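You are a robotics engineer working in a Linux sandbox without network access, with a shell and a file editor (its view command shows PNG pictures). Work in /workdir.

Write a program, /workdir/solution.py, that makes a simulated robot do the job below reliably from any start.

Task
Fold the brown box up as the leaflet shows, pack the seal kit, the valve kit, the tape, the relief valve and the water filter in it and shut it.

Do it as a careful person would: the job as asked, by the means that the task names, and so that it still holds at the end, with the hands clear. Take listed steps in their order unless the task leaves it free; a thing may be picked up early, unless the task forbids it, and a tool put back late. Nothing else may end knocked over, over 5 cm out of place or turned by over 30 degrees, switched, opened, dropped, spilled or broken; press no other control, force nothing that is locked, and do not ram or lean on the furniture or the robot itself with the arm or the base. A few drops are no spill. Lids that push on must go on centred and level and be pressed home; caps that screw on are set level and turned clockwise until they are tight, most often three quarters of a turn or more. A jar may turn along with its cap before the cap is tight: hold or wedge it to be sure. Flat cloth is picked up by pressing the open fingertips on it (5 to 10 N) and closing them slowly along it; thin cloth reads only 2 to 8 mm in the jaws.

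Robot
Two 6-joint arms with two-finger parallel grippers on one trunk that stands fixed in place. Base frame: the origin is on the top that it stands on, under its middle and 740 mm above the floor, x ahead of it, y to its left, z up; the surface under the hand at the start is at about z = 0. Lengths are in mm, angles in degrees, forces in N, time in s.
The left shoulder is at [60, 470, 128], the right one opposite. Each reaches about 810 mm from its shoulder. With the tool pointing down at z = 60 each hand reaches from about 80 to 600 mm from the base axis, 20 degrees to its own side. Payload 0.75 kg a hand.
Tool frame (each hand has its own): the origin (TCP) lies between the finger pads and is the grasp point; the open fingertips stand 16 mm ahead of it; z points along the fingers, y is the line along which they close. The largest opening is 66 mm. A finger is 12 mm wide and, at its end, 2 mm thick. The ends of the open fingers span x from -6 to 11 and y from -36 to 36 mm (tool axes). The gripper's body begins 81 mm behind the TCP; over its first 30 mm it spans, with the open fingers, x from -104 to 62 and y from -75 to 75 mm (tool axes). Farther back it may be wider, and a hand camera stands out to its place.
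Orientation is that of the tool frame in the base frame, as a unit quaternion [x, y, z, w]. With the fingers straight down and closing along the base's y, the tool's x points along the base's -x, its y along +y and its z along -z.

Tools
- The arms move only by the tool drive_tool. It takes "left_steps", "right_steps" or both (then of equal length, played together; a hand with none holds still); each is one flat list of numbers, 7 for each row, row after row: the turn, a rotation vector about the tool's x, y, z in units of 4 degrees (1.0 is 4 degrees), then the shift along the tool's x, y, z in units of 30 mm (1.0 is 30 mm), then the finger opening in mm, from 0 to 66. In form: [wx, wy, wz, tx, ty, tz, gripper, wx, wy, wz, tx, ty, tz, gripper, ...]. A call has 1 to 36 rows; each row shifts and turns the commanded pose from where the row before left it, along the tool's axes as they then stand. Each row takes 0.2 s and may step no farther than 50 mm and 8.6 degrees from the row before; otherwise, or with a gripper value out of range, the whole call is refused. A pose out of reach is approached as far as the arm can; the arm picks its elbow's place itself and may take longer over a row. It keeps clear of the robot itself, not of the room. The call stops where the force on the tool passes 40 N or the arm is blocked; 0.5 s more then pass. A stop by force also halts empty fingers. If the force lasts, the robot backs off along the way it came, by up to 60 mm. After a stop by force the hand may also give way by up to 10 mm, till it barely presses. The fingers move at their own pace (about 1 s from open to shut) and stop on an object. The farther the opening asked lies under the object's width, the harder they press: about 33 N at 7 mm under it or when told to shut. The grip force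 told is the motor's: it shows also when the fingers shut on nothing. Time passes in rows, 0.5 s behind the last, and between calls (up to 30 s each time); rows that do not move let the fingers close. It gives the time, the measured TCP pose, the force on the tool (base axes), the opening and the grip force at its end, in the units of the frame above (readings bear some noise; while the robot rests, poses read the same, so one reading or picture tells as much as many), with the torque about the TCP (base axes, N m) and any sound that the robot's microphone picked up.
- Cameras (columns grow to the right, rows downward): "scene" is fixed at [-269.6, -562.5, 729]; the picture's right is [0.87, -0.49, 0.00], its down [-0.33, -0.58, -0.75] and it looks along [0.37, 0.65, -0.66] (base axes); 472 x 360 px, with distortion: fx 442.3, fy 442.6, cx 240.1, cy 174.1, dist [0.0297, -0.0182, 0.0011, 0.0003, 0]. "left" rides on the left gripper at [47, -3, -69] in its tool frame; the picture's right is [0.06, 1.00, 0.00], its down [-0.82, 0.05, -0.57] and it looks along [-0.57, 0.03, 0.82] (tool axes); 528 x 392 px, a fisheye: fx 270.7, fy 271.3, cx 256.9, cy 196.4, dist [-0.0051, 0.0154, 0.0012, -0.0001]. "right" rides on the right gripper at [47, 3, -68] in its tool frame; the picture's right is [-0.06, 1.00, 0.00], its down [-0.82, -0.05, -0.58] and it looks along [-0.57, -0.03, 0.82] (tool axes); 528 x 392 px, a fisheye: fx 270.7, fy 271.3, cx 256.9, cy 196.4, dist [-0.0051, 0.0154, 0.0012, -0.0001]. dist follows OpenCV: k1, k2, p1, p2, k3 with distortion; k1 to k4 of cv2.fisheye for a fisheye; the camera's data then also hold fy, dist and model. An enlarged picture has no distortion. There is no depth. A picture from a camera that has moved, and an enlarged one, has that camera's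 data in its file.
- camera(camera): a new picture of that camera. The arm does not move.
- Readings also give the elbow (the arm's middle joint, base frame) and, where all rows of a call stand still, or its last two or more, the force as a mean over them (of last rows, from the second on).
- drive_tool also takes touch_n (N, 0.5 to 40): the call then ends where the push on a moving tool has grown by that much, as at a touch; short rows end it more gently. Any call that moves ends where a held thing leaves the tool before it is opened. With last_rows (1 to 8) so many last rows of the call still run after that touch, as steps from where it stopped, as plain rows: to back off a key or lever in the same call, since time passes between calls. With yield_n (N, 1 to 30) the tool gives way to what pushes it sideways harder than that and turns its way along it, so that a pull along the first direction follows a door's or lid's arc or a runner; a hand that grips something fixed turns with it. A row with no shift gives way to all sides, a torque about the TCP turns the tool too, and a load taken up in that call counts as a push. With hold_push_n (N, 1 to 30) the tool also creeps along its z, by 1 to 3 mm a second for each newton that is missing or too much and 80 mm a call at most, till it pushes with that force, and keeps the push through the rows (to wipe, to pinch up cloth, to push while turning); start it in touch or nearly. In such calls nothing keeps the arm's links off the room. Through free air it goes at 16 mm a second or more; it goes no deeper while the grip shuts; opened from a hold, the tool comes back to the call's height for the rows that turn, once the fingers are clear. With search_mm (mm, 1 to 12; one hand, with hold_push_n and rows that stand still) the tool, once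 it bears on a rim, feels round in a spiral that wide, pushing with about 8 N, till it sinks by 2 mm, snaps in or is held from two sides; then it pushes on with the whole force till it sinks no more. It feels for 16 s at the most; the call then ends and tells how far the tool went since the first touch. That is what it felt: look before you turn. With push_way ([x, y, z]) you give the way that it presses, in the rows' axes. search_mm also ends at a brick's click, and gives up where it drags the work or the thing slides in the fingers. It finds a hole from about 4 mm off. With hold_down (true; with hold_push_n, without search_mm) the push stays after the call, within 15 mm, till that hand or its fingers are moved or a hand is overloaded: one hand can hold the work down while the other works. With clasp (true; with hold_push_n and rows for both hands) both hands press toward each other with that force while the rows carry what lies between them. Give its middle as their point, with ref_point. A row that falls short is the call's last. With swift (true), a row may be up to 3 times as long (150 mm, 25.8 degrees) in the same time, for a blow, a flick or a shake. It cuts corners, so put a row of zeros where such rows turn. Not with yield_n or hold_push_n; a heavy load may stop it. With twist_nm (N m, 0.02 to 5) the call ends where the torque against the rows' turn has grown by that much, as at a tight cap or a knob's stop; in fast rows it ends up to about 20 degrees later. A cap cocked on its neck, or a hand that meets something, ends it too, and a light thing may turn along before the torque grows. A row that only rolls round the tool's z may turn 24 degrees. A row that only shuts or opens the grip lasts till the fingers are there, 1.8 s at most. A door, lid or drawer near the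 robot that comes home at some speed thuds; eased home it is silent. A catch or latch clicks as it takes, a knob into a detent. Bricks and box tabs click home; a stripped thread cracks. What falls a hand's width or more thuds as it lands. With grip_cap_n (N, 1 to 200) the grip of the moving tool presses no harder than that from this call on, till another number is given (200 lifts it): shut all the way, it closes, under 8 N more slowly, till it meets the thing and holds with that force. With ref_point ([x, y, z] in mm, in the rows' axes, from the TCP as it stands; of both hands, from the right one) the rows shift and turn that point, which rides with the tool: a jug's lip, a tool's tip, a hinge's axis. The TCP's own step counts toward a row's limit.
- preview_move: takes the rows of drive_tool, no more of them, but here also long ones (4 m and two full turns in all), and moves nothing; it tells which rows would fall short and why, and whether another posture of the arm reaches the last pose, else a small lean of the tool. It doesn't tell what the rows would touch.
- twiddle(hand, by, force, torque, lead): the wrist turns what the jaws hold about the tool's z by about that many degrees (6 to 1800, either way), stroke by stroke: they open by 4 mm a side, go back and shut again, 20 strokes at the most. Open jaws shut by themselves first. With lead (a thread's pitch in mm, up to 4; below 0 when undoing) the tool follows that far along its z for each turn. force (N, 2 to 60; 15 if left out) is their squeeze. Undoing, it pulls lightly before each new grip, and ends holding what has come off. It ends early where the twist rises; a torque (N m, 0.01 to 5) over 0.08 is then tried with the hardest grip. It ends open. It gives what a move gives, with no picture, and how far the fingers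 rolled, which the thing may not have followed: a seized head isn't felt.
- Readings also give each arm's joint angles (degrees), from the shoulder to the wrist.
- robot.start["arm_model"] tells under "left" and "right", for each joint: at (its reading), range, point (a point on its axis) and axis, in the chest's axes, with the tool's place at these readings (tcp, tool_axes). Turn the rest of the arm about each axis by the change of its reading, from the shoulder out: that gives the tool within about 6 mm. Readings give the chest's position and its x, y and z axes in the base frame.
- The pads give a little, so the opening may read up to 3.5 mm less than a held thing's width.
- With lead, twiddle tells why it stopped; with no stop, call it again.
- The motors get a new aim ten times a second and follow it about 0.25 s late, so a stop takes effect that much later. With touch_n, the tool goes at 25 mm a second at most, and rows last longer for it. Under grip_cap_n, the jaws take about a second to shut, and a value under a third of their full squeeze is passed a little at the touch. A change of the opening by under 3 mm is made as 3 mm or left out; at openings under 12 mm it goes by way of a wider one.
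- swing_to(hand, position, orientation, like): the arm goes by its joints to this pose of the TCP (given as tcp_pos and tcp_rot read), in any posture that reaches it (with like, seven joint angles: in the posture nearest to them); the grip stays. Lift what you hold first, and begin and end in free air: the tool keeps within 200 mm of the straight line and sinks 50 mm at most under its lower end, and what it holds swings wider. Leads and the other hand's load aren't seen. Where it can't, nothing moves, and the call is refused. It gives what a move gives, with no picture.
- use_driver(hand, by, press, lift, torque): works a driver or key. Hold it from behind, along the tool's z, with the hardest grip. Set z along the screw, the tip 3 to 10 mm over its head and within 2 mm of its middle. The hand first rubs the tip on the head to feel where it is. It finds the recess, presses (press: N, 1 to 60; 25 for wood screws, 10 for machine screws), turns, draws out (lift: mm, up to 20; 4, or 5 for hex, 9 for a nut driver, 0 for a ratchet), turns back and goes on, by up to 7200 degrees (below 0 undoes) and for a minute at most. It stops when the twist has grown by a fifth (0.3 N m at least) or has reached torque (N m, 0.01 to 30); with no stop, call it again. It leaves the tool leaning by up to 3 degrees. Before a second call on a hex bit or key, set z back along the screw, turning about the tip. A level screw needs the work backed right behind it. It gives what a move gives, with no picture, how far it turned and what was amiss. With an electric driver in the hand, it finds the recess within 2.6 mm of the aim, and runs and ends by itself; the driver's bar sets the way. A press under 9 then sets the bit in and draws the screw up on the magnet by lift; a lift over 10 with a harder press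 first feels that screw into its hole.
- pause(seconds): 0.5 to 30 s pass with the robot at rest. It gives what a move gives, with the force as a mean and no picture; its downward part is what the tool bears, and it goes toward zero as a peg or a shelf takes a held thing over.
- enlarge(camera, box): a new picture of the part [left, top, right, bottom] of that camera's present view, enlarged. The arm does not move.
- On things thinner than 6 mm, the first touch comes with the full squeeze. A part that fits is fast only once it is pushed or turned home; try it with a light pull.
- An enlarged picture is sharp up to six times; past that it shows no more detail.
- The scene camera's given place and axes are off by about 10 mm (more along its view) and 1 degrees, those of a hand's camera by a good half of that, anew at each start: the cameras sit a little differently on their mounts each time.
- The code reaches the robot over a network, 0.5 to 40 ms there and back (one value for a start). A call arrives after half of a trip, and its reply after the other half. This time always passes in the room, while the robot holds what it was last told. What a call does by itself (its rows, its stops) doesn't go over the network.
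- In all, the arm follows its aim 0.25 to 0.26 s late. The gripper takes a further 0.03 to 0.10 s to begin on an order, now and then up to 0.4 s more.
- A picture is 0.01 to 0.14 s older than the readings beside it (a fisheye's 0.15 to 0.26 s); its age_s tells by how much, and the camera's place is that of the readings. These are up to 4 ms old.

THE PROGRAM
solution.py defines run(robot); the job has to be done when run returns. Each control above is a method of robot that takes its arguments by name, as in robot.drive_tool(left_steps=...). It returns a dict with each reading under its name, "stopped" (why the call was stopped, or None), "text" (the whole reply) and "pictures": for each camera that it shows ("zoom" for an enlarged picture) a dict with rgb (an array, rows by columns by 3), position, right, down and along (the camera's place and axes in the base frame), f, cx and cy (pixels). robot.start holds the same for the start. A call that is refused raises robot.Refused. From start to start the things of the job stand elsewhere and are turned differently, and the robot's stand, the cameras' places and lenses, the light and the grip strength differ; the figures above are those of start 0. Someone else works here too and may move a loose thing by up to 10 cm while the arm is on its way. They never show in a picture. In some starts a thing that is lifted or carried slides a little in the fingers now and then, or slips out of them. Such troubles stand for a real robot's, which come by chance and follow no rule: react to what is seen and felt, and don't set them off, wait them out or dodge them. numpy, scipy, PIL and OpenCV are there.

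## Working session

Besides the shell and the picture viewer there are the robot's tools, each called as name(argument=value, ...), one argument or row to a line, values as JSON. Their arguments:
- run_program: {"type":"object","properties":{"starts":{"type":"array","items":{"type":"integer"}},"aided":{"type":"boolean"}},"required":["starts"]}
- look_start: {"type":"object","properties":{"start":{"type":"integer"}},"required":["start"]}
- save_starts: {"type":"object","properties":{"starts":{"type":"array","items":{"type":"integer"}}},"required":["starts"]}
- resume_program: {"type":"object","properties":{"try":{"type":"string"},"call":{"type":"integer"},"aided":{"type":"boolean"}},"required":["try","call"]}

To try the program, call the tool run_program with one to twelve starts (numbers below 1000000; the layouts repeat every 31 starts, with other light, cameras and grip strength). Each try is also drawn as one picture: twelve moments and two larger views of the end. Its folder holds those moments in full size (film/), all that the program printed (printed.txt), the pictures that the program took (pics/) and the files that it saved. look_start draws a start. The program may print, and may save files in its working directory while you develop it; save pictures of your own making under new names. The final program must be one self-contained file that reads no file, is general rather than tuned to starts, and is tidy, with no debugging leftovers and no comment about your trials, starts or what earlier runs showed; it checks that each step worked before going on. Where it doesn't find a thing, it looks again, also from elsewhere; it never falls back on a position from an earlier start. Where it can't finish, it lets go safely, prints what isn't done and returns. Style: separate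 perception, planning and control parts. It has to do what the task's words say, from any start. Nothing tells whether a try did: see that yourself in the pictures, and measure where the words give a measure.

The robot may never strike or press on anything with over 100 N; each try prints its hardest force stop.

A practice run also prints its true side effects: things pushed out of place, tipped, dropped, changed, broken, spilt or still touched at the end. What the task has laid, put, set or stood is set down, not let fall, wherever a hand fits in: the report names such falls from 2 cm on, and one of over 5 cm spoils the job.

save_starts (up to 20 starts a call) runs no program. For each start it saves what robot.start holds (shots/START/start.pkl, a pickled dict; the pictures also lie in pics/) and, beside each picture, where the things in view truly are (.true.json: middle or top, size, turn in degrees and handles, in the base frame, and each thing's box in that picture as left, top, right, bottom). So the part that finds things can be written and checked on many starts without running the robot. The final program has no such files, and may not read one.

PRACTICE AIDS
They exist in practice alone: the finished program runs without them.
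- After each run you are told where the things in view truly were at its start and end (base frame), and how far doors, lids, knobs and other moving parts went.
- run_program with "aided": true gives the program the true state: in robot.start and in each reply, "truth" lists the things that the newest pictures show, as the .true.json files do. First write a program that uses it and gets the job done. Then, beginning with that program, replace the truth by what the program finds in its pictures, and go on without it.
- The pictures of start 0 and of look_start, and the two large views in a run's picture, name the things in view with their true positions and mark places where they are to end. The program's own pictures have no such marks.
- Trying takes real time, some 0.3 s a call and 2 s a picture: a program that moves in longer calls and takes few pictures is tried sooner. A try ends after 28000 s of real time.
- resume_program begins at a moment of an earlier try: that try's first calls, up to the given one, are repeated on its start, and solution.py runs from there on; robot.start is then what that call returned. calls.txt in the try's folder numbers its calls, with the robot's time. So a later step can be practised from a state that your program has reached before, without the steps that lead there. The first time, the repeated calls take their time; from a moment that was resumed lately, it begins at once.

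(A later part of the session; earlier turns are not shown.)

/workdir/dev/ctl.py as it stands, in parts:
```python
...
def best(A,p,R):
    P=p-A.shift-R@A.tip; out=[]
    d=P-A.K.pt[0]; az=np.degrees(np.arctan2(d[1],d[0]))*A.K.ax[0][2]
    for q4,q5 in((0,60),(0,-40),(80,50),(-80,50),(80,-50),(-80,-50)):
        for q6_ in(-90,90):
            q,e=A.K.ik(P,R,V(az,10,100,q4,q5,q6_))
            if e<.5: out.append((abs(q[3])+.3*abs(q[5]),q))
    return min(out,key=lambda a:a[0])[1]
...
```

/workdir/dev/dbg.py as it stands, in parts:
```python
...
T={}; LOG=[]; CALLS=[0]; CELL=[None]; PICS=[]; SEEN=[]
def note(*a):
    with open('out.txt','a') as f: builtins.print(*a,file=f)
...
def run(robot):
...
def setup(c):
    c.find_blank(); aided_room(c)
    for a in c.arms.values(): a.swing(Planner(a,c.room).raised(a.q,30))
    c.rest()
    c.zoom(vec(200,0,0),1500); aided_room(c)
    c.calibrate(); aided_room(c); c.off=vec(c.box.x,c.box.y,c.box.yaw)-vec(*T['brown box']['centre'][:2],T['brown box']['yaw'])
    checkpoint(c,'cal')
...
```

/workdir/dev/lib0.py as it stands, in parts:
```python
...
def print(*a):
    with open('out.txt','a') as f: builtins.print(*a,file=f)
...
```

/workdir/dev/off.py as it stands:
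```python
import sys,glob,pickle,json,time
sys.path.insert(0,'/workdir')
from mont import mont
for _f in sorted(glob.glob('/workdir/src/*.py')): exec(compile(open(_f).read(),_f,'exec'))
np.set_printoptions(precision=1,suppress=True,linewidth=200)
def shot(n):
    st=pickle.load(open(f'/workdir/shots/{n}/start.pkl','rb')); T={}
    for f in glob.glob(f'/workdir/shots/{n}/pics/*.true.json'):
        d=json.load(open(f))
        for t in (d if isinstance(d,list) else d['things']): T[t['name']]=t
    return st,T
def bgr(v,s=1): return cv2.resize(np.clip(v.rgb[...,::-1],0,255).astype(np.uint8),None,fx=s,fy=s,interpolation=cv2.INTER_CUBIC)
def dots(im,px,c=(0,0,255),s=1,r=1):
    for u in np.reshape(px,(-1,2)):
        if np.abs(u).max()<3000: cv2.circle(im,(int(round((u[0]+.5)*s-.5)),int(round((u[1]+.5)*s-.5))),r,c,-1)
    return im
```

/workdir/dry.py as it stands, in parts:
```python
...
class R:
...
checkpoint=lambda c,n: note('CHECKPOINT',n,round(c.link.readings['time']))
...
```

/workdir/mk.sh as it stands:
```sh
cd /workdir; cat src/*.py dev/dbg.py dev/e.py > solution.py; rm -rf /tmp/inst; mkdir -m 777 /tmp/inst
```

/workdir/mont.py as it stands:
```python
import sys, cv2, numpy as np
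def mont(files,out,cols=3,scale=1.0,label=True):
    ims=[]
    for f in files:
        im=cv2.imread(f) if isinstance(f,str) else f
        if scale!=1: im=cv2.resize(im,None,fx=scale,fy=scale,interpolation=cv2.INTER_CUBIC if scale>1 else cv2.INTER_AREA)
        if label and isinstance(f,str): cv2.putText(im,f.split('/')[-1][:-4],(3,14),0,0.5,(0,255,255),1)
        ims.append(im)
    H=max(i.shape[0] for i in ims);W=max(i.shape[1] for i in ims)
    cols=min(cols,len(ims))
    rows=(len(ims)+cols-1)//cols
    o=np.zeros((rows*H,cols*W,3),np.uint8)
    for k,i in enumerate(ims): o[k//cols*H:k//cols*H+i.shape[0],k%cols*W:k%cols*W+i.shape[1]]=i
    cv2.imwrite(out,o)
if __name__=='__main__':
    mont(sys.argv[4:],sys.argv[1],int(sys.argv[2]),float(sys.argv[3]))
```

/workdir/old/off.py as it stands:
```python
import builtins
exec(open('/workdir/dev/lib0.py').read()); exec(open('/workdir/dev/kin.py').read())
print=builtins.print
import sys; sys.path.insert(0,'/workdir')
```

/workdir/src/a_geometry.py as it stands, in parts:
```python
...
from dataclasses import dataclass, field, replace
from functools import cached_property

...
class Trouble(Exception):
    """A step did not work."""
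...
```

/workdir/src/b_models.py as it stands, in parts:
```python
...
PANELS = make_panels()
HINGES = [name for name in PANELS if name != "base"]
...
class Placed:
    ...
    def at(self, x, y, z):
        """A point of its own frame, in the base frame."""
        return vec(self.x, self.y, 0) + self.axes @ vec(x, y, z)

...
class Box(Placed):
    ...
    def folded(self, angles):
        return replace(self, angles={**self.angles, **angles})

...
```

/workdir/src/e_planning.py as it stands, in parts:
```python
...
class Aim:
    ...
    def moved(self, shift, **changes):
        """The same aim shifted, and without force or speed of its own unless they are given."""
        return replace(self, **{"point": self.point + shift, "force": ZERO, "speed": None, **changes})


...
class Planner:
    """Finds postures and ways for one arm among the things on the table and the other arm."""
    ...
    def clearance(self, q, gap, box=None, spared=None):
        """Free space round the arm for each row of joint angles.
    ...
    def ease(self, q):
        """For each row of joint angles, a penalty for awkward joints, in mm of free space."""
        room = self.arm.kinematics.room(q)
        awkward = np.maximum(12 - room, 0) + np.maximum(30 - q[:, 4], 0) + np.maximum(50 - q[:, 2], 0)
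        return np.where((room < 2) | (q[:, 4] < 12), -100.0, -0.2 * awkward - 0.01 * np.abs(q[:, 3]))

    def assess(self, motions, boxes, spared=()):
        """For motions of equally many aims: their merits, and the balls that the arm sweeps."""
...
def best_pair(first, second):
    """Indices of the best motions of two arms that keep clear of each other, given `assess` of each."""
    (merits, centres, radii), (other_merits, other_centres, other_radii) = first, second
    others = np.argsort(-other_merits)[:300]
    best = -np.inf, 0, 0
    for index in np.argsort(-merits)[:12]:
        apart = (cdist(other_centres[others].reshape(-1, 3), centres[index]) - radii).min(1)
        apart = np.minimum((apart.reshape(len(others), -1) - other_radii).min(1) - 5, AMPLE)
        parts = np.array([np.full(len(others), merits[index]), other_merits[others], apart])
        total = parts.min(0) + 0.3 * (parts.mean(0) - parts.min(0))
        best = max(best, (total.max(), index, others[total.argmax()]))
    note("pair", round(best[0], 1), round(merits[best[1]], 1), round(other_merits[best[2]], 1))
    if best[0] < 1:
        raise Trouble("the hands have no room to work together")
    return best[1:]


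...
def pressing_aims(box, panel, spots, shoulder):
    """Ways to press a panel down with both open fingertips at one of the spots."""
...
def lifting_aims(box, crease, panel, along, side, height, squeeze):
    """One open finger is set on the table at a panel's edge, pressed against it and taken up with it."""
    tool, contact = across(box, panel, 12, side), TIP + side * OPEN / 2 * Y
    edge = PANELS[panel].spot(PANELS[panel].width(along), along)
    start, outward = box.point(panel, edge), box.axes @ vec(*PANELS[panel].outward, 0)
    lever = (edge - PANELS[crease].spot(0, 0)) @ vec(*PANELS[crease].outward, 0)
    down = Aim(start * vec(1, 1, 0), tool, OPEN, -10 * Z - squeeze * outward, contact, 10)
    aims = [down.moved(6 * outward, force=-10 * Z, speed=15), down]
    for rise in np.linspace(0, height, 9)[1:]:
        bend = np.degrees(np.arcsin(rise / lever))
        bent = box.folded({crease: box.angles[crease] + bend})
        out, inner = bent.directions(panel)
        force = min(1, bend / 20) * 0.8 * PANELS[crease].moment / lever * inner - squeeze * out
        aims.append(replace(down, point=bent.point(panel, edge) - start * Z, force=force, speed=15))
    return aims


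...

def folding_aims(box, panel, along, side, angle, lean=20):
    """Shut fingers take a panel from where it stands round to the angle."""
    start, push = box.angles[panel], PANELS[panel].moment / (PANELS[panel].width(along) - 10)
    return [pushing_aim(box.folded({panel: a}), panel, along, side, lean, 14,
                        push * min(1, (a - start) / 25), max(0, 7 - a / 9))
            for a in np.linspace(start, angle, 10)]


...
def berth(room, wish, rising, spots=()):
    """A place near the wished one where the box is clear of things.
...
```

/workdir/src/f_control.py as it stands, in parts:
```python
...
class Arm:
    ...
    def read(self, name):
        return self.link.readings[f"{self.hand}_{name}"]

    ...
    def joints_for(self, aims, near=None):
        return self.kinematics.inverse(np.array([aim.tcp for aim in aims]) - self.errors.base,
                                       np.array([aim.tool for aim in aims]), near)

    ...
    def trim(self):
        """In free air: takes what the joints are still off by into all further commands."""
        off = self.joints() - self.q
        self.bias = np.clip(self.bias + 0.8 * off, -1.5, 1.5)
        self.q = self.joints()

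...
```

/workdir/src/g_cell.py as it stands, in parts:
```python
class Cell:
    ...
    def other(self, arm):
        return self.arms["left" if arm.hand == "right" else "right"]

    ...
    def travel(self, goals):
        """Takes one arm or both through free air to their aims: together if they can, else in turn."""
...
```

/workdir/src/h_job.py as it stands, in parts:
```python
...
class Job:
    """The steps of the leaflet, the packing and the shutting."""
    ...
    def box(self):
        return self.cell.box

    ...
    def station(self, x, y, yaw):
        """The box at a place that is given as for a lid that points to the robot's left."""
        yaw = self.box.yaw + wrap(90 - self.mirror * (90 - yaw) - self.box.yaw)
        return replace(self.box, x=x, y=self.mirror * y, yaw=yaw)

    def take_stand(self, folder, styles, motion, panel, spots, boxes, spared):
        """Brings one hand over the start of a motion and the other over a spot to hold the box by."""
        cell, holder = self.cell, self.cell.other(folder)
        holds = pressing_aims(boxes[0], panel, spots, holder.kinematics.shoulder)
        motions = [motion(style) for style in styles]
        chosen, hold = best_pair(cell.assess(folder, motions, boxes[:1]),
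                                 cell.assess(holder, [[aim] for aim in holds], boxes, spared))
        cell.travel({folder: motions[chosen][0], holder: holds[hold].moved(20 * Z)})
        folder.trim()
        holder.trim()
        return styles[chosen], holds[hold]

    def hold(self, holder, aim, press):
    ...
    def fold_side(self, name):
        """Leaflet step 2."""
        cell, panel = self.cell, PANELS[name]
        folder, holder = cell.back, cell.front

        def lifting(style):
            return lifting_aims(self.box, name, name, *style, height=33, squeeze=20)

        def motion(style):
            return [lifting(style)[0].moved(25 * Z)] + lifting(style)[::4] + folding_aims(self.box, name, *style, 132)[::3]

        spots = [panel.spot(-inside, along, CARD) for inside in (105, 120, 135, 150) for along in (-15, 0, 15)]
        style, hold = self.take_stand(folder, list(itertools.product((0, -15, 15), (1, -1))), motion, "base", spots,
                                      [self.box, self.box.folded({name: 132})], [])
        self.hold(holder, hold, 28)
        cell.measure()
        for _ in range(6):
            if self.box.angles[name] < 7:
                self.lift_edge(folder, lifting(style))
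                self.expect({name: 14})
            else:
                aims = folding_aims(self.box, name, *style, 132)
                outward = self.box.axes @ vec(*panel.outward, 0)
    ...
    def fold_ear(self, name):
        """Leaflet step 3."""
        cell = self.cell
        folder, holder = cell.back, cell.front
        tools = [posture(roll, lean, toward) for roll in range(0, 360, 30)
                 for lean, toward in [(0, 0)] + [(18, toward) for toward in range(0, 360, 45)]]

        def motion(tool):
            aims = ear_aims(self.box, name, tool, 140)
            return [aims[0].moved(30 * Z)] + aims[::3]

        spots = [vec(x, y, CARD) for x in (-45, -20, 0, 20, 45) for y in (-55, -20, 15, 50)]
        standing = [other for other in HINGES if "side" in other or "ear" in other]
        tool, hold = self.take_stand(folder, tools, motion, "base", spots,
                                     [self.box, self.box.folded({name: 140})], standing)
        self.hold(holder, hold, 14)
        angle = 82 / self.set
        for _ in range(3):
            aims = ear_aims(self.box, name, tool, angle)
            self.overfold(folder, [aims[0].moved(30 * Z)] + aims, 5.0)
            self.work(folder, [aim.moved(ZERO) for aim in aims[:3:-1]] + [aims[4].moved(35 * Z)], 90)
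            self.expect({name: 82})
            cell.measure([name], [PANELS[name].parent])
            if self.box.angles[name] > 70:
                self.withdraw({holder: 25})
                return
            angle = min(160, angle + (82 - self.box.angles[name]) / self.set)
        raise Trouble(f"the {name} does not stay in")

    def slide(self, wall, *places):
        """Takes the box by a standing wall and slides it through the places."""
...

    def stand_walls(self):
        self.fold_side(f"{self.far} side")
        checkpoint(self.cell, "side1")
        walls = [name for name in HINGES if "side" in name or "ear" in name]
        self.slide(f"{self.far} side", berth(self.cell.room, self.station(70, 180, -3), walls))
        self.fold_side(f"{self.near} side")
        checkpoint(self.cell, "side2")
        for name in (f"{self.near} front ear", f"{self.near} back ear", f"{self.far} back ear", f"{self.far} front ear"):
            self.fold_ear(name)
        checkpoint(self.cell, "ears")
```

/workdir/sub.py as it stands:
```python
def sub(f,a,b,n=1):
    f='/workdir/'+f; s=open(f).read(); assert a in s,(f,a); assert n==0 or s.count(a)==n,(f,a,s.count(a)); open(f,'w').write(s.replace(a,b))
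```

View /workdir/start0/pics/000_scene.png

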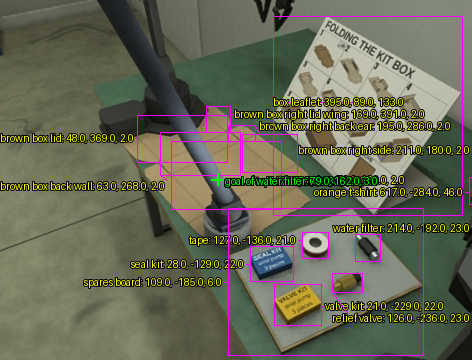

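```bash
cd /workdir && cat > /tmp/t1.py <<'EOF'
import sys
sys.argv=['x']
exec(open('/workdir/dry.py').read())
_ts=Job.take_stand
def ts(self, folder, styles, motion, panel, spots, boxes, spared):
    cell, holder = self.cell, self.cell.other(folder)
    holds = pressing_aims(boxes[0], panel, spots, holder.kinematics.shoulder)
    m=cell.assess(holder, [[aim] for aim in holds], boxes, spared)[0]
    print('holds', np.sort(m)[::-1][:8], (m>5).sum(), 'by spot', m.reshape(len(spots),-1).max(1))
    motions = [motion(style) for style in styles]
    print('folder', np.sort(cell.assess(folder, motions, boxes[:1])[0])[::-1][:8], 'other', np.sort(cell.assess(holder, motions, boxes[:1])[0])[::-1][:8])
    return _ts(self, folder, styles, motion, panel, spots, boxes, spared)
Job.take_stand=ts
for n in (4,):
    st,tr=shot(n); st['truth']=list(tr.values()); T.clear(); open('out.txt','w'); run(R(st))
    print(''.join(l[:200] for l in open('out.txt') if ' #' not in l))
EOF
./mk.sh; python3 /tmp/t1.py
```

```text
holds [16.2 16.2 16.2 16.2 16.2 16.2 16.2 16.1] 117 by spot [16.1 16.2 16.2 16.1 16.2 16.2 15.4 15.4 16.2 15.4 15.4 15.7]
folder [16.5 16.5 16.4 15.3 15.3 15.3] other [-84.5 -84.5 -84.5 -85.9 -85.9 -85.9]
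holds [16.3 16.3 16.3 16.3 16.2 16.2 16.2 16.2] 160 by spot [16.2 16.2 16.1 16.3 16.2 16.1 16.3 16.2 16.1 16.3 16.2 16.2]
folder [16.  15.9 15.9 15.6 15.5 15.5] other [-140.5 -141.1 -141.4 -141.7 -142.4 -142.8]
holds [17.9 17.9 17.9 17.9 17.9 17.8 17.8 17.8] 222 by spot [15.6 10.1 12.8 11.8 17.3 17.1 16.9 16.5 17.8 17.9 17.7 16.5 17.9 17.9 17.8 16.  17.9 17.9 17.8 16.4]
folder [14.2 12.9 12.2  8.4  6.5  5.8  5.7  5.7] other [-31.2 -33.3 -33.6 -34.1 -34.6 -38.9 -42.2 -45. ]
holds [17.6 17.5 17.5 17.3 17.2 17.1 17.1 17.1] 206 by spot [ 1.6 11.7 17.1  6.5 13.4 16.9 17.1 17.  17.1 17.5 17.1 17.  17.6 17.5 17.2 15.1 17.  17.1 16.9 15.6]
folder [16.9 16.9 16.9 16.8 16.8 16.7 16.7 16.7] other [-102.2 -102.4 -102.4 -102.8 -102.9 -103.2 -103.6 -103.7]
holds [17.6 17.5 17.5 17.3 17.2 17.1 17.1 17.1] 199 by spot [ 1.6 11.7 17.1 17.  13.4 16.9 17.1 17.  17.1 17.5 17.1 15.1 17.6 17.5 17.2 12.  17.  17.1 16.9  4.5]
folder [17.1 16.9 16.9 16.8 16.8 16.8 16.7 16.7] other [-83.8 -83.8 -83.9 -84.  -84.  -84.1 -84.1 -84.1]
holds [17.3 17.1 17.1 17.1 17.1 17.  17.  17. ] 156 by spot [ 1.6 11.7 17.1 17.  13.4 16.9 17.1 17.  17.1 16.9 17.1 17.  17.3 16.2 16.  14.9 16.4 10.1  8.6 14.8]
folder [16.8 16.7 16.6 16.6 16.5 16.5 16.4 16.3] other [17.3 17.1 17.  17.  16.9 16.9 16.8 16.8]
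CHECKPOINT cal 7
pair 16.4 16.5 16.2
CHECKPOINT side1 32
berth [0. 0. 0.] 21
slide 17.6
pair 16.2 16.0 16.3
CHECKPOINT side2 74
pair 14.9 14.2 16.8
pair 17.1 16.9 17.6
pair 17.1 16.9 17.6
pair 0.6 16.3 0.5
EXC best_pair:871 < take_stand:1339 < ts:12 < fold_ear:1430 < stand_walls:1475 < exp:1576 < run:1547 Trouble: the hands have no room to work together
real 9 cpu 11 [56 180 6] 
```

```bash
cd /workdir && cat > /tmp/p.py <<'EOF'
exec(open('/workdir/sub.py').read())
sub('src/e_planning.py','''    """Indices of the best motions of two arms that keep clear of each other, given `assess` of each."""''','''    """Merit and indices of the best motions of two arms that keep clear of each other."""''')
sub('src/e_planning.py','''    note("pair", round(best[0], 1), round(merits[best[1]], 1), round(other_merits[best[2]], 1))
    if best[0] < 1:
        raise Trouble("the hands have no room to work together")
    return best[1:]''','''    note("pair", round(best[0], 1), round(merits[best[1]], 1), round(other_merits[best[2]], 1))
    return best''')
sub('src/h_job.py','''    def take_stand(self, folder, styles, motion, panel, spots, boxes, spared):
        """Brings one hand over the start of a motion and the other over a spot to hold the box by."""
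        cell, holder = self.cell, self.cell.other(folder)
        holds = pressing_aims(boxes[0], panel, spots, holder.kinematics.shoulder)
        motions = [motion(style) for style in styles]
        chosen, hold = best_pair(cell.assess(folder, motions, boxes[:1]),
                                 cell.assess(holder, [[aim] for aim in holds], boxes, spared))
        cell.travel({folder: motions[chosen][0], holder: holds[hold].moved(20 * Z)})
        folder.trim()
        holder.trim()
        return styles[chosen], holds[hold]
''','''    def take_stand(self, styles, motion, panel, spots, boxes, spared):
        """Brings one hand over the start of a motion and the other over a spot to hold the box by.

        Gives the hand that is to move, the style of motion that suits it and the other hand's hold.
        """
        cell, motions, plans = self.cell, [motion(style) for style in styles], []
        for folder in (cell.back, cell.front):
            holder = cell.other(folder)
            holds = pressing_aims(boxes[0], panel, spots, holder.kinematics.shoulder)
            merit, chosen, hold = best_pair(cell.assess(folder, motions, boxes[:1]),
                                            cell.assess(holder, [[aim] for aim in holds], boxes, spared))
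            plans.append((merit, chosen, folder, holder, holds[hold]))
            if merit > 12:
                break
        merit, chosen, folder, holder, hold = max(plans, key=lambda plan: plan[0])
        if merit < 1:
            raise Trouble("the hands have no room to work together")
        cell.travel({folder: motions[chosen][0], holder: hold.moved(20 * Z)})
        folder.trim()
        holder.trim()
        return folder, styles[chosen], hold
''')
sub('src/h_job.py','''        cell, panel = self.cell, PANELS[name]
        folder, holder = cell.back, cell.front
''','''        cell, panel = self.cell, PANELS[name]
''')
sub('src/h_job.py','''        style, hold = self.take_stand(folder, list(itertools.product((0, -15, 15), (1, -1))), motion, "base", spots,
                                      [self.box, self.box.folded({name: 132})], [])
''','''        folder, style, hold = self.take_stand(list(itertools.product((0, -15, 15), (1, -1))), motion, "base", spots,
                                              [self.box, self.box.folded({name: 132})], [])
        holder = cell.other(folder)
''')
sub('src/h_job.py','''        cell = self.cell
        folder, holder = cell.back, cell.front
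        tools''','''        cell = self.cell
        tools''')
sub('src/h_job.py','''        tool, hold = self.take_stand(folder, tools, motion, "base", spots,
                                     [self.box, self.box.folded({name: 140})], standing)
''','''        folder, tool, hold = self.take_stand(tools, motion, "base", spots,
                                             [self.box, self.box.folded({name: 140})], standing)
        holder = cell.other(folder)
''')
EOF
python3 /tmp/p.py; cat > dev/e.py <<'EOF'
def exp(c,at):
    if at is None: setup(c)
    Job(c).stand_walls()
EOF
./mk.sh; (L=330 python3 dry.py $(seq 0 15) > /tmp/a.txt &  L=330 python3 dry.py $(seq 16 30) > /tmp/b.txt; wait); cat /tmp/a.txt /tmp/b.txt | grep -E "==|EXC" | cut -c1-150 | grep -B1 EXC; cat /tmp/a.txt /tmp/b.txt | grep ^pair | awk '{print $2}' | sort -n | head -12 | tr '\n' ' '
```

```text
== 19 CHECKPOINT cal 8
EXC take_stand:1348 < fold_side:1402 < stand_walls:1476 < exp:1584 < run:1555 Trouble: the hands have no room to work together
--
== 22 pair 16.2 16.0 16.3
EXC take_stand:1348 < fold_side:1402 < stand_walls:1476 < exp:1584 < run:1555 Trouble: the hands have no room to work together
-73.4 -72.3 -64.2 -64.1 -64.0 -5.3 -1.7 0.6 0.6 0.6 0.6 0.6 
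```

```bash
cd /workdir && sed -i 's/for n in (4,):/for n in map(int,os.environ["S"].split()):/' /tmp/t1.py; S="19 22" python3 /tmp/t1.py; python3 - <<'EOF'
exec(open('/workdir/dev/off.py').read())
for n in (19,22,4):
    st,T=shot(n); print(n,[(k,T[k]['centre'],T[k]['yaw']) for k in ('brown box','box leaflet') if k in T])
EOF
```

```text
CHECKPOINT cal 8
EXC fold_side:1402 < stand_walls:1476 < exp:1584 < run:1555 TypeError: ts() missing 1 required positional argument: 'spared'
real 0 cpu 2 [91 188 1] 

CHECKPOINT cal 8
EXC fold_side:1402 < stand_walls:1476 < exp:1584 < run:1555 TypeError: ts() missing 1 required positional argument: 'spared'
real 0 cpu 2 [88 164 -9] 

19 [('brown box', [91.0, 188.0, 2.0], 1.0), ('box leaflet', [399.0, 113.0, 133.0], -86.0)]
22 [('brown box', [88.0, 164.0, 2.0], -9.0), ('box leaflet', [391.0, 100.0, 133.0], -89.0)]
4 [('brown box', [56.0, 180.0, 2.0], 6.0), ('box leaflet', [450.0, 85.0, 133.0], -98.0)]
```

```bash
cd /workdir && cat > /tmp/t1.py <<'EOF'
import sys
sys.argv=['x']
exec(open('/workdir/dry.py').read())
_ts=Job.take_stand
def ts(self, styles, motion, panel, spots, boxes, spared):
    cell=self.cell; a=cell.back; P=Planner(a,cell.room)
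    for s in styles:
        m=motion(s); q=a.joints_for(m)
        print(s, np.array([P.clearance(qq,aim.gap,boxes[0],())[0] for qq,aim in zip(q,m)]), P.ease(q))
    raise SystemExit
Job.take_stand=ts
for n in map(int,os.environ["S"].split()):
    st,tr=shot(n); st['truth']=list(tr.values()); T.clear(); open('out.txt','w')
    try: run(R(st))
    except SystemExit: pass
EOF
S="19 22" python3 /tmp/t1.py
```

```text
(0, 1) [ 44.1  29.4  42.4  57.5 -10.1  13.9  53.1  71.3] [-0.1 -0.1 -0.1 -0.1 -0.2 -0.2 -0.2 -0.2]
(0, -1) [ 44.   29.3  42.4  57.5 -10.3  13.6  52.9  71. ] [-0.1 -0.1 -0.1 -0.1 -0.2 -0.2 -0.2 -0.2]
(-15, 1) [ 43.4  28.8  41.8  56.9 -10.7  13.3  52.5  70.7] [-0.1 -0.1 -0.1 -0.1 -0.2 -0.2 -0.2 -0.2]
(-15, -1) [ 43.4  28.7  41.7  56.8 -11.   13.   52.2  70.4] [-0.1 -0.1 -0.1 -0.1 -0.2 -0.2 -0.2 -0.2]
(15, 1) [44.7 30.  43.1 58.2 -9.4 14.5 53.8 71.9] [-0.1 -0.1 -0.1 -0.1 -0.2 -0.2 -0.2 -0.2]
(15, -1) [44.6 30.  43.  58.1 -9.7 14.3 53.5 71.7] [-0.1 -0.1 -0.1 -0.1 -0.2 -0.2 -0.2 -0.2]
(0, 1) [45.5 30.8 43.8 58.8 -7.1 16.7 55.6 73.4] [-0.1 -0.1 -0.1 -0.1 -0.1 -0.1 -0.2 -0.2]
(0, -1) [45.3 30.6 43.6 58.6 -7.9 15.9 54.7 72.6] [-0.1 -0.1 -0.1 -0.1 -0.1 -0.1 -0.2 -0.2]
(-15, 1) [43.4 28.7 41.7 56.7 -9.2 14.6 53.4 71.3] [-0.1 -0.1 -0.1 -0.1 -0.1 -0.1 -0.2 -0.2]
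(-15, -1) [ 43.2  28.5  41.5  56.5 -10.   13.8  52.6  70.4] [-0.1 -0.1 -0.1 -0.1 -0.1 -0.1 -0.2 -0.2]
(15, 1) [47.6 32.9 45.9 60.9 -5.  18.8 57.7 75.5] [-0.1 -0.1 -0.1 -0.1 -0.1 -0.2 -0.2 -0.2]
(15, -1) [47.4 32.7 45.7 60.7 -5.8 18.  56.8 74.7] [-0.1 -0.1 -0.1 -0.1 -0.1 -0.1 -0.2 -0.2]
```

```bash
cd /workdir && cat > /tmp/p.py <<'EOF'
exec(open('/workdir/sub.py').read())
sub('src/e_planning.py','def folding_aims(box, panel, along, side, angle, lean=20):','def folding_aims(box, panel, along, side, angle):')
sub('src/e_planning.py','''panel, along, side, lean, 14,
                        push * min(1, (a - start) / 25), max(0, 7 - a / 9))''','''panel, along, side, min(22, 11 + a / 6), 14,
                        push * min(1, (a - start) / 25), max(0, 10 - a / 8))''')
sub('src/h_job.py','height=33, squeeze=20','height=44, squeeze=20')
sub('src/h_job.py','''            return [lifting(style)[0].moved(25 * Z)] + lifting(style)[::4] + folding_aims(self.box, name, *style, 132)[::3]''','''            return ([lifting(style)[0].moved(25 * Z)] + lifting(style)[::4]
                    + folding_aims(self.box.folded({name: 24}), name, *style, 132)[::3])''')
sub('src/e_planning.py','''inner - squeeze * out
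        aims.append''','''inner - squeeze * min(1, 1.4 - bend / 60) * out
        aims.append''')
EOF
python3 /tmp/p.py; ./mk.sh; L=330 python3 dry.py 19 22; cat > dev/e.py <<'EOF'
def exp(c,at):
    if at is None: setup(c)
    Job(c).stand_walls()
EOF
```

```text
== 19 CHECKPOINT cal 8
pair 8.0 5.7 16.2
pair -64.1 -84.4 16.7
CHECKPOINT side1 34
berth [0. 0. 0.] 21
slide 17.6
pair 16.2 16.0 16.3
CHECKPOINT side2 77
pair 14.9 14.2 16.8
pair 17.1 16.9 17.6
pair 17.1 16.9 17.6
pair 0.6 16.3 0.5
pair 17.1 17.1 17.0
CHECKPOINT ears 130
real 8 cpu 9 [91 188 1] 

== 22 CHECKPOINT cal 8
pair 11.5 10.1 16.2
pair -64.0 -84.3 16.8
CHECKPOINT side1 37
berth [0. 0. 0.] 21
slide 17.6
pair 16.2 16.0 16.3
CHECKPOINT side2 78
pair 14.9 14.2 16.8
pair 17.1 16.9 17.6
pair 17.1 16.9 17.6
pair 0.6 16.3 0.5
pair 17.1 17.1 17.0
CHECKPOINT ears 131
real 8 cpu 16 [88 164 -9] 
```

```bash
cd /workdir && python3 - <<'EOF'
s=open('src/h_job.py').read()
i=s.index('    def stand_walls(self):')
s=s[:i]+'''    def clear_mast(self):
        walls = [name for name in HINGES if "side" in name or "ear" in name]
        self.slide(f"{self.far} side", berth(self.cell.room, self.station(70, 180, -3), walls))

    def steps(self):
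        """What is to be done, in order."""
        near, far = self.near, self.far
        ears = [f"{near} front ear", f"{near} back ear", f"{far} back ear", f"{far} front ear"]
        return [(f"fold the {far} side up", partial(self.fold_side, f"{far} side")),
                ("slide the blank clear of the mast", self.clear_mast),
                (f"fold the {near} side up", partial(self.fold_side, f"{near} side")),
                *[(f"fold the {ear} in", partial(self.fold_ear, ear)) for ear in ears]]
'''
open('src/h_job.py','w').write(s)
exec(open('/workdir/sub.py').read())
sub('src/a_geometry.py','from functools import cached_property','from functools import cached_property, partial')
open('dev/dbg.py','a').write('''def go(c,at,upto=99):
    if at is None: setup(c)
    j=Job(c); first=0 if at in(None,'cal') else int(at[1:])+1 if at[0]=='s' else 99
    for i,(what,f) in enumerate(j.steps()):
        if first<=i<=upto: f(); checkpoint(c,f's{i}')
    return j
''')
EOF
cat > dev/e.py <<'EOF'
def exp(c,at):
    j=go(c,at)
EOF
./mk.sh; L=200 python3 dry.py 2; rm -f /tmp/ck/*; ls -ld /tmp/ck
```

```text
== 2 5
pair 14.9 14.2 16.8
CHECKPOINT s3 89
pair 17.1 16.9 17.6
CHECKPOINT s4 101
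pair 17.1 16.9 17.6
CHECKPOINT s5 115
pair 0.6 16.3 0.4
pair 17.1 17.1 17.0
CHECKPOINT s6 128
real 7 cpu 8 [186 -96 -165] 

drwxr-xr-x 2 agent agent 4096 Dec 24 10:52 /tmp/ck
```

run_program(
  starts=[4,2,19],
  aided=true,
)

```text
start 4: the program ran to its end; ended at 168 s after 99 calls; force stops 1, the hardest at 40 N; side effects: kit box left back ear is still touched; picture: runs/032_start4/film.png
truly, at the start (base frame, mm): brown box middle [56.0, 180.0, 2.0], turned 6.0 degrees; seal kit middle [27.0, -151.0, 22.0], turned 3.0 degrees; brown box inside top [56.0, 182.0, 3.0], turned 6.0 degrees; valve kit middle [36.0, -251.0, 22.0], turned 8.0 degrees; tape middle [126.0, -142.0, 21.0], turned -85.0 degrees; relief valve middle [141.0, -241.0, 23.0], turned -85.0 degrees; water filter middle [221.0, -183.0, 23.0], turned 5.0 degrees; brown box right lid wing middle [154.0, 407.0, 2.0], turned to 0.0 degrees (shut 90.0, open 0.0); orange t-shirt middle [616.0, -284.0, 46.0], its own corners (two of the hem, then the upper outer ends) [[518.0, -241.0, 2.0], [550.0, -260.0, 1.0], [520.0, -324.0, 30.0], [520.0, -309.0, 4.0]], the middle of its top edge [675.0, -305.0, 79.0], 12% lying open; brown box right back ear middle [176.0, 302.0, 2.0], turned to 0.0 degrees (shut 90.0, open 0.0); spares board middle [116.0, -193.0, 6.0], turned -85.0 degrees; brown box right side middle [188.0, 195.0, 2.0], turned to 0.0 degrees (shut 90.0, open 0.0); box leaflet middle [450.0, 85.0, 133.0], turned -98.0 degrees; brown box lid middle [33.0, 390.0, 2.0], turned to 0.0 degrees (shut 90.0, open 0.0)
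truly, at the end (base frame, mm): brown box middle [91.0, 178.0, 2.0], turned -5.0 degrees; seal kit middle [27.0, -151.0, 22.0], turned 3.0 degrees; brown box inside top [91.0, 180.0, 3.0], turned -5.0 degrees; valve kit middle [36.0, -251.0, 22.0], turned 8.0 degrees; tape middle [126.0, -142.0, 21.0], turned -85.0 degrees; relief valve middle [141.0, -241.0, 23.0], turned -85.0 degrees; water filter middle [221.0, -183.0, 23.0], turned 5.0 degrees; brown box left back ear middle [22.0, 261.0, 27.0], turned to 93.0 degrees (shut 90.0, open 0.0); brown box front wall middle [82.0, 70.0, 2.0], turned to 0.1 degrees (shut 90.0, open 0.0); brown box wall top middle [79.0, 40.0, 2.0], turned to 0.1 degrees (shut 90.0, open 0.0); brown box back wall middle [101.0, 286.0, 2.0], turned to 0.0 degrees (shut 90.0, open 0.0); brown box left side middle [-14.0, 187.0, 28.0], turned to 91.4 degrees (shut 90.0, open 0.0); brown box right front ear middle [194.0, 61.0, 27.0], turned to -1.0 degrees (shut 90.0, open 0.0); brown box left front ear middle [7.0, 100.0, 27.0], turned to 75.8 degrees (shut 90.0, open 0.0); brown box right side middle [203.0, 168.0, 28.0], turned to 78.1 degrees (shut 90.0, open 0.0); brown box inner wall middle [76.0, 11.0, 2.0], turned to 0.0 degrees (shut 90.0, open 0.0)
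truly, parts that move: brown box right lid wing turns from 90 (shut) to 0 (open) degrees: 0 at the start, 0 to 0 on the way, 0 at the end; brown box right back ear turns from 90 (shut) to 0 (open) degrees: 0 at the start, -1.1 to 0 on the way, -1 at the end; brown box right side turns from 90 (shut) to 0 (open) degrees: 0 at the start, 0 to 134.8 on the way, 78.1 at the end; brown box lid turns from 90 (shut) to 0 (open) degrees: 0 at the start, 0 to 0.1 on the way, 0 at the end; brown box back wall turns from 90 (shut) to 0 (open) degrees: -0 at the start, -0 to 0.2 on the way, 0 at the end; brown box right front ear turns from 90 (shut) to 0 (open) degrees: -0 at the start, -1.1 to 0.1 on the way, -1 at the end; brown box front wall turns from 90 (shut) to 0 (open) degrees: -0 at the start, -0 to 0.1 on the way, 0.1 at the end; brown box wall top turns from 90 (shut) to 0 (open) degrees: -0 at the start, -0 to 0.2 on the way, 0.1 at the end

start 2: the program ran to its end; ended at 269 s after 157 calls; force stops 0; side effects: kit box is still touched; kit box left side is still touched; picture: runs/032_start2/film.png
truly, at the start (base frame, mm): brown box middle [186.0, -96.0, 2.0], turned -165.0 degrees; seal kit middle [210.0, 186.0, 22.0], turned 177.0 degrees; brown box inside top [186.0, -98.0, 3.0], turned -165.0 degrees; valve kit middle [212.0, 286.0, 22.0], turned -178.0 degrees; tape middle [110.0, 189.0, 21.0], turned 89.0 degrees; relief valve middle [107.0, 289.0, 23.0], turned 89.0 degrees; water filter middle [21.0, 241.0, 23.0], turned 179.0 degrees; brown box lid flap middle [265.0, -395.0, 2.0], turned to 0.0 degrees (shut 90.0, open 0.0); brown box left lid wing middle [359.0, -272.0, 2.0], turned to 0.0 degrees (shut 90.0, open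 0.0); brown box lid middle [240.0, -300.0, 2.0], turned to -0.0 degrees (shut 90.0, open 0.0); brown box right lid wing middle [123.0, -335.0, 2.0], turned to 0.0 degrees (shut 90.0, open 0.0); brown box left back ear middle [342.0, -166.0, 2.0], turned to 0.0 degrees (shut 90.0, open 0.0); brown box back wall middle [214.0, -201.0, 2.0], turned to -0.0 degrees (shut 90.0, open 0.0); spares board middle [126.0, 239.0, 6.0], turned 89.0 degrees; brown box right back ear middle [85.0, -234.0, 2.0], turned to 0.0 degrees (shut 90.0, open 0.0)
truly, at the end (base frame, mm): brown box middle [81.0, -160.0, 2.0], turned 179.0 degrees; seal kit middle [210.0, 186.0, 22.0], turned 177.0 degrees; brown box inside top [81.0, -162.0, 3.0], turned 179.0 degrees; valve kit middle [212.0, 286.0, 22.0], turned -178.0 degrees; tape middle [110.0, 189.0, 21.0], turned 89.0 degrees; relief valve middle [107.0, 289.0, 23.0], turned 89.0 degrees; brown box left back ear middle [170.0, -268.0, 23.0], turned to 0.9 degrees (shut 90.0, open 0.0); brown box front wall middle [82.0, -52.0, 2.0], turned to 0.6 degrees (shut 90.0, open 0.0); brown box left side middle [172.0, -161.0, 23.0], turned to 125.5 degrees (shut 90.0, open 0.0); brown box right front ear middle [-6.0, -82.0, 36.0], turned to 91.7 degrees (shut 90.0, open 0.0); brown box wall top middle [82.0, -22.0, 2.0], turned to 0.8 degrees (shut 90.0, open 0.0); brown box left front ear middle [173.0, -53.0, 23.0], turned to -1.1 degrees (shut 90.0, open 0.0); brown box right side middle [-34.0, -159.0, 27.0], turned to 71.1 degrees (shut 90.0, open 0.0); brown box back wall middle [80.0, -268.0, 2.0], turned to 0.0 degrees (shut 90.0, open 0.0); brown box left lid wing middle [201.0, -376.0, 2.0], turned to 0.4 degrees (shut 90.0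, open 0.0); brown box inner wall middle [82.0, 8.0, 3.0], turned to 0.3 degrees (shut 90.0, open 0.0)
truly, parts that move: brown box lid flap turns from 90 (shut) to 0 (open) degrees: 0 at the start, 0 to 0 on the way, 0 at the end; brown box left lid wing turns from 90 (shut) to 0 (open) degrees: 0 at the start, 0 to 0.4 on the way, 0.4 at the end; brown box lid turns from 90 (shut) to 0 (open) degrees: -0 at the start, -0.3 to 0.1 on the way, 0.1 at the end; brown box right lid wing turns from 90 (shut) to 0 (open) degrees: 0 at the start, 0 to 0.1 on the way, 0.1 at the end; brown box left back ear turns from 90 (shut) to 0 (open) degrees: 0 at the start, 0 to 3.1 on the way, 0.9 at the end; brown box back wall turns from 90 (shut) to 0 (open) degrees: -0 at the start, -1.3 to 0.7 on the way, 0 at the end; brown box right back ear turns from 90 (shut) to 0 (open) degrees: 0 at the start, -0.2 to 150.8 on the way, 78.3 at the end; brown box inner wall turns from 90 (shut) to 0 (open) degrees: -0 at the start, -0 to 0.3 on the way, 0.3 at the end

start 19: the program ran to its end; ended at 193 s after 116 calls; force stops 0; side effects: kit box is still touched; kit box front is still touched; picture: runs/032_start19/film.png
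truly, at the start (base frame, mm): brown box middle [91.0, 188.0, 2.0], turned 1.0 degrees; seal kit middle [28.0, -139.0, 22.0], turned -4.0 degrees; brown box inside top [91.0, 189.0, 3.0], turned 1.0 degrees; valve kit middle [24.0, -239.0, 22.0], turned 1.0 degrees; tape middle [128.0, -142.0, 21.0], turned -92.0 degrees; relief valve middle [129.0, -242.0, 23.0], turned -92.0 degrees; water filter middle [216.0, -195.0, 23.0], turned -2.0 degrees; box leaflet middle [399.0, 113.0, 133.0], turned -86.0 degrees; brown box right front ear middle [225.0, 81.0, 2.0], turned to -0.0 degrees (shut 90.0, open 0.0); brown box inner wall middle [92.0, 20.0, 2.0], turned to -0.0 degrees (shut 90.0, open 0.0); brown box wall top middle [92.0, 49.0, 2.0], turned to -0.0 degrees (shut 90.0, open 0.0); brown box right side middle [224.0, 189.0, 2.0], turned to 0.0 degrees (shut 90.0, open 0.0); brown box front wall middle [92.0, 79.0, 2.0], turned to -0.0 degrees (shut 90.0, open 0.0); spares board middle [111.0, -192.0, 6.0], turned -92.0 degrees; brown box right back ear middle [223.0, 296.0, 2.0], turned to 0.0 degrees (shut 90.0, open 0.0); orange t-shirt middle [617.0, -284.0, 46.0], its own corners (two of the hem, then the upper outer ends) [[518.0, -241.0, 2.0], [550.0, -259.0, 1.0], [520.0, -323.0, 30.0], [520.0, -309.0, 4.0]], the middle of its top edge [675.0, -305.0, 79.0], 12% lying open
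truly, at the end (base frame, mm): brown box middle [117.0, 193.0, 2.0], turned -18.0 degrees; seal kit middle [28.0, -139.0, 22.0], turned -4.0 degrees; brown box inside top [118.0, 194.0, 3.0], turned -18.0 degrees; valve kit middle [24.0, -239.0, 22.0], turned 1.0 degrees; tape middle [128.0, -142.0, 21.0], turned -92.0 degrees; relief valve middle [129.0, -242.0, 23.0], turned -92.0 degrees; brown box front wall middle [83.0, 90.0, 2.0], turned to -0.0 degrees (shut 90.0, open 0.0); brown box left front ear middle [4.0, 133.0, 34.0], turned to 60.8 degrees (shut 90.0, open 0.0); brown box wall top middle [74.0, 61.0, 2.0], turned to 1.1 degrees (shut 90.0, open 0.0); brown box inner wall middle [65.0, 34.0, 2.0], turned to 0.3 degrees (shut 90.0, open 0.0); brown box right front ear middle [190.0, 55.0, 27.0], turned to 0.0 degrees (shut 90.0, open 0.0); brown box right side middle [224.0, 157.0, 27.0], turned to 76.7 degrees (shut 90.0, open 0.0); brown box left side middle [9.0, 228.0, 27.0], turned to 74.3 degrees (shut 90.0, open 0.0); brown box back wall middle [151.0, 295.0, 2.0], turned to -0.0 degrees (shut 90.0, open 0.0); brown box right back ear middle [258.0, 259.0, 27.0], turned to 0.0 degrees (shut 90.0, open 0.0); brown box left back ear middle [44.0, 330.0, 27.0], turned to 0.9 degrees (shut 90.0, open 0.0)
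truly, parts that move: brown box right front ear turns from 90 (shut) to 0 (open) degrees: -0 at the start, -0 to -0 on the way, 0 at the end; brown box inner wall turns from 90 (shut) to 0 (open) degrees: -0 at the start, -0 to 0.3 on the way, 0.3 at the end; brown box wall top turns from 90 (shut) to 0 (open) degrees: -0 at the start, -0 to 1.3 on the way, 1.1 at the end; brown box right side turns from 90 (shut) to 0 (open) degrees: 0 at the start, 0 to 133.2 on the way, 76.7 at the end; brown box front wall turns from 90 (shut) to 0 (open) degrees: -0 at the start, -0 to 0.1 on the way, -0 at the end; brown box right back ear turns from 90 (shut) to 0 (open) degrees: 0 at the start, 0 to 0 on the way, 0 at the end; brown box back wall turns from 90 (shut) to 0 (open) degrees: -0 at the start, -0 to -0 on the way, -0 at the end; brown box right lid wing turns from 90 (shut) to 0 (open) degrees: 0 at the start, 0 to 0 on the way, 0 at the end
```

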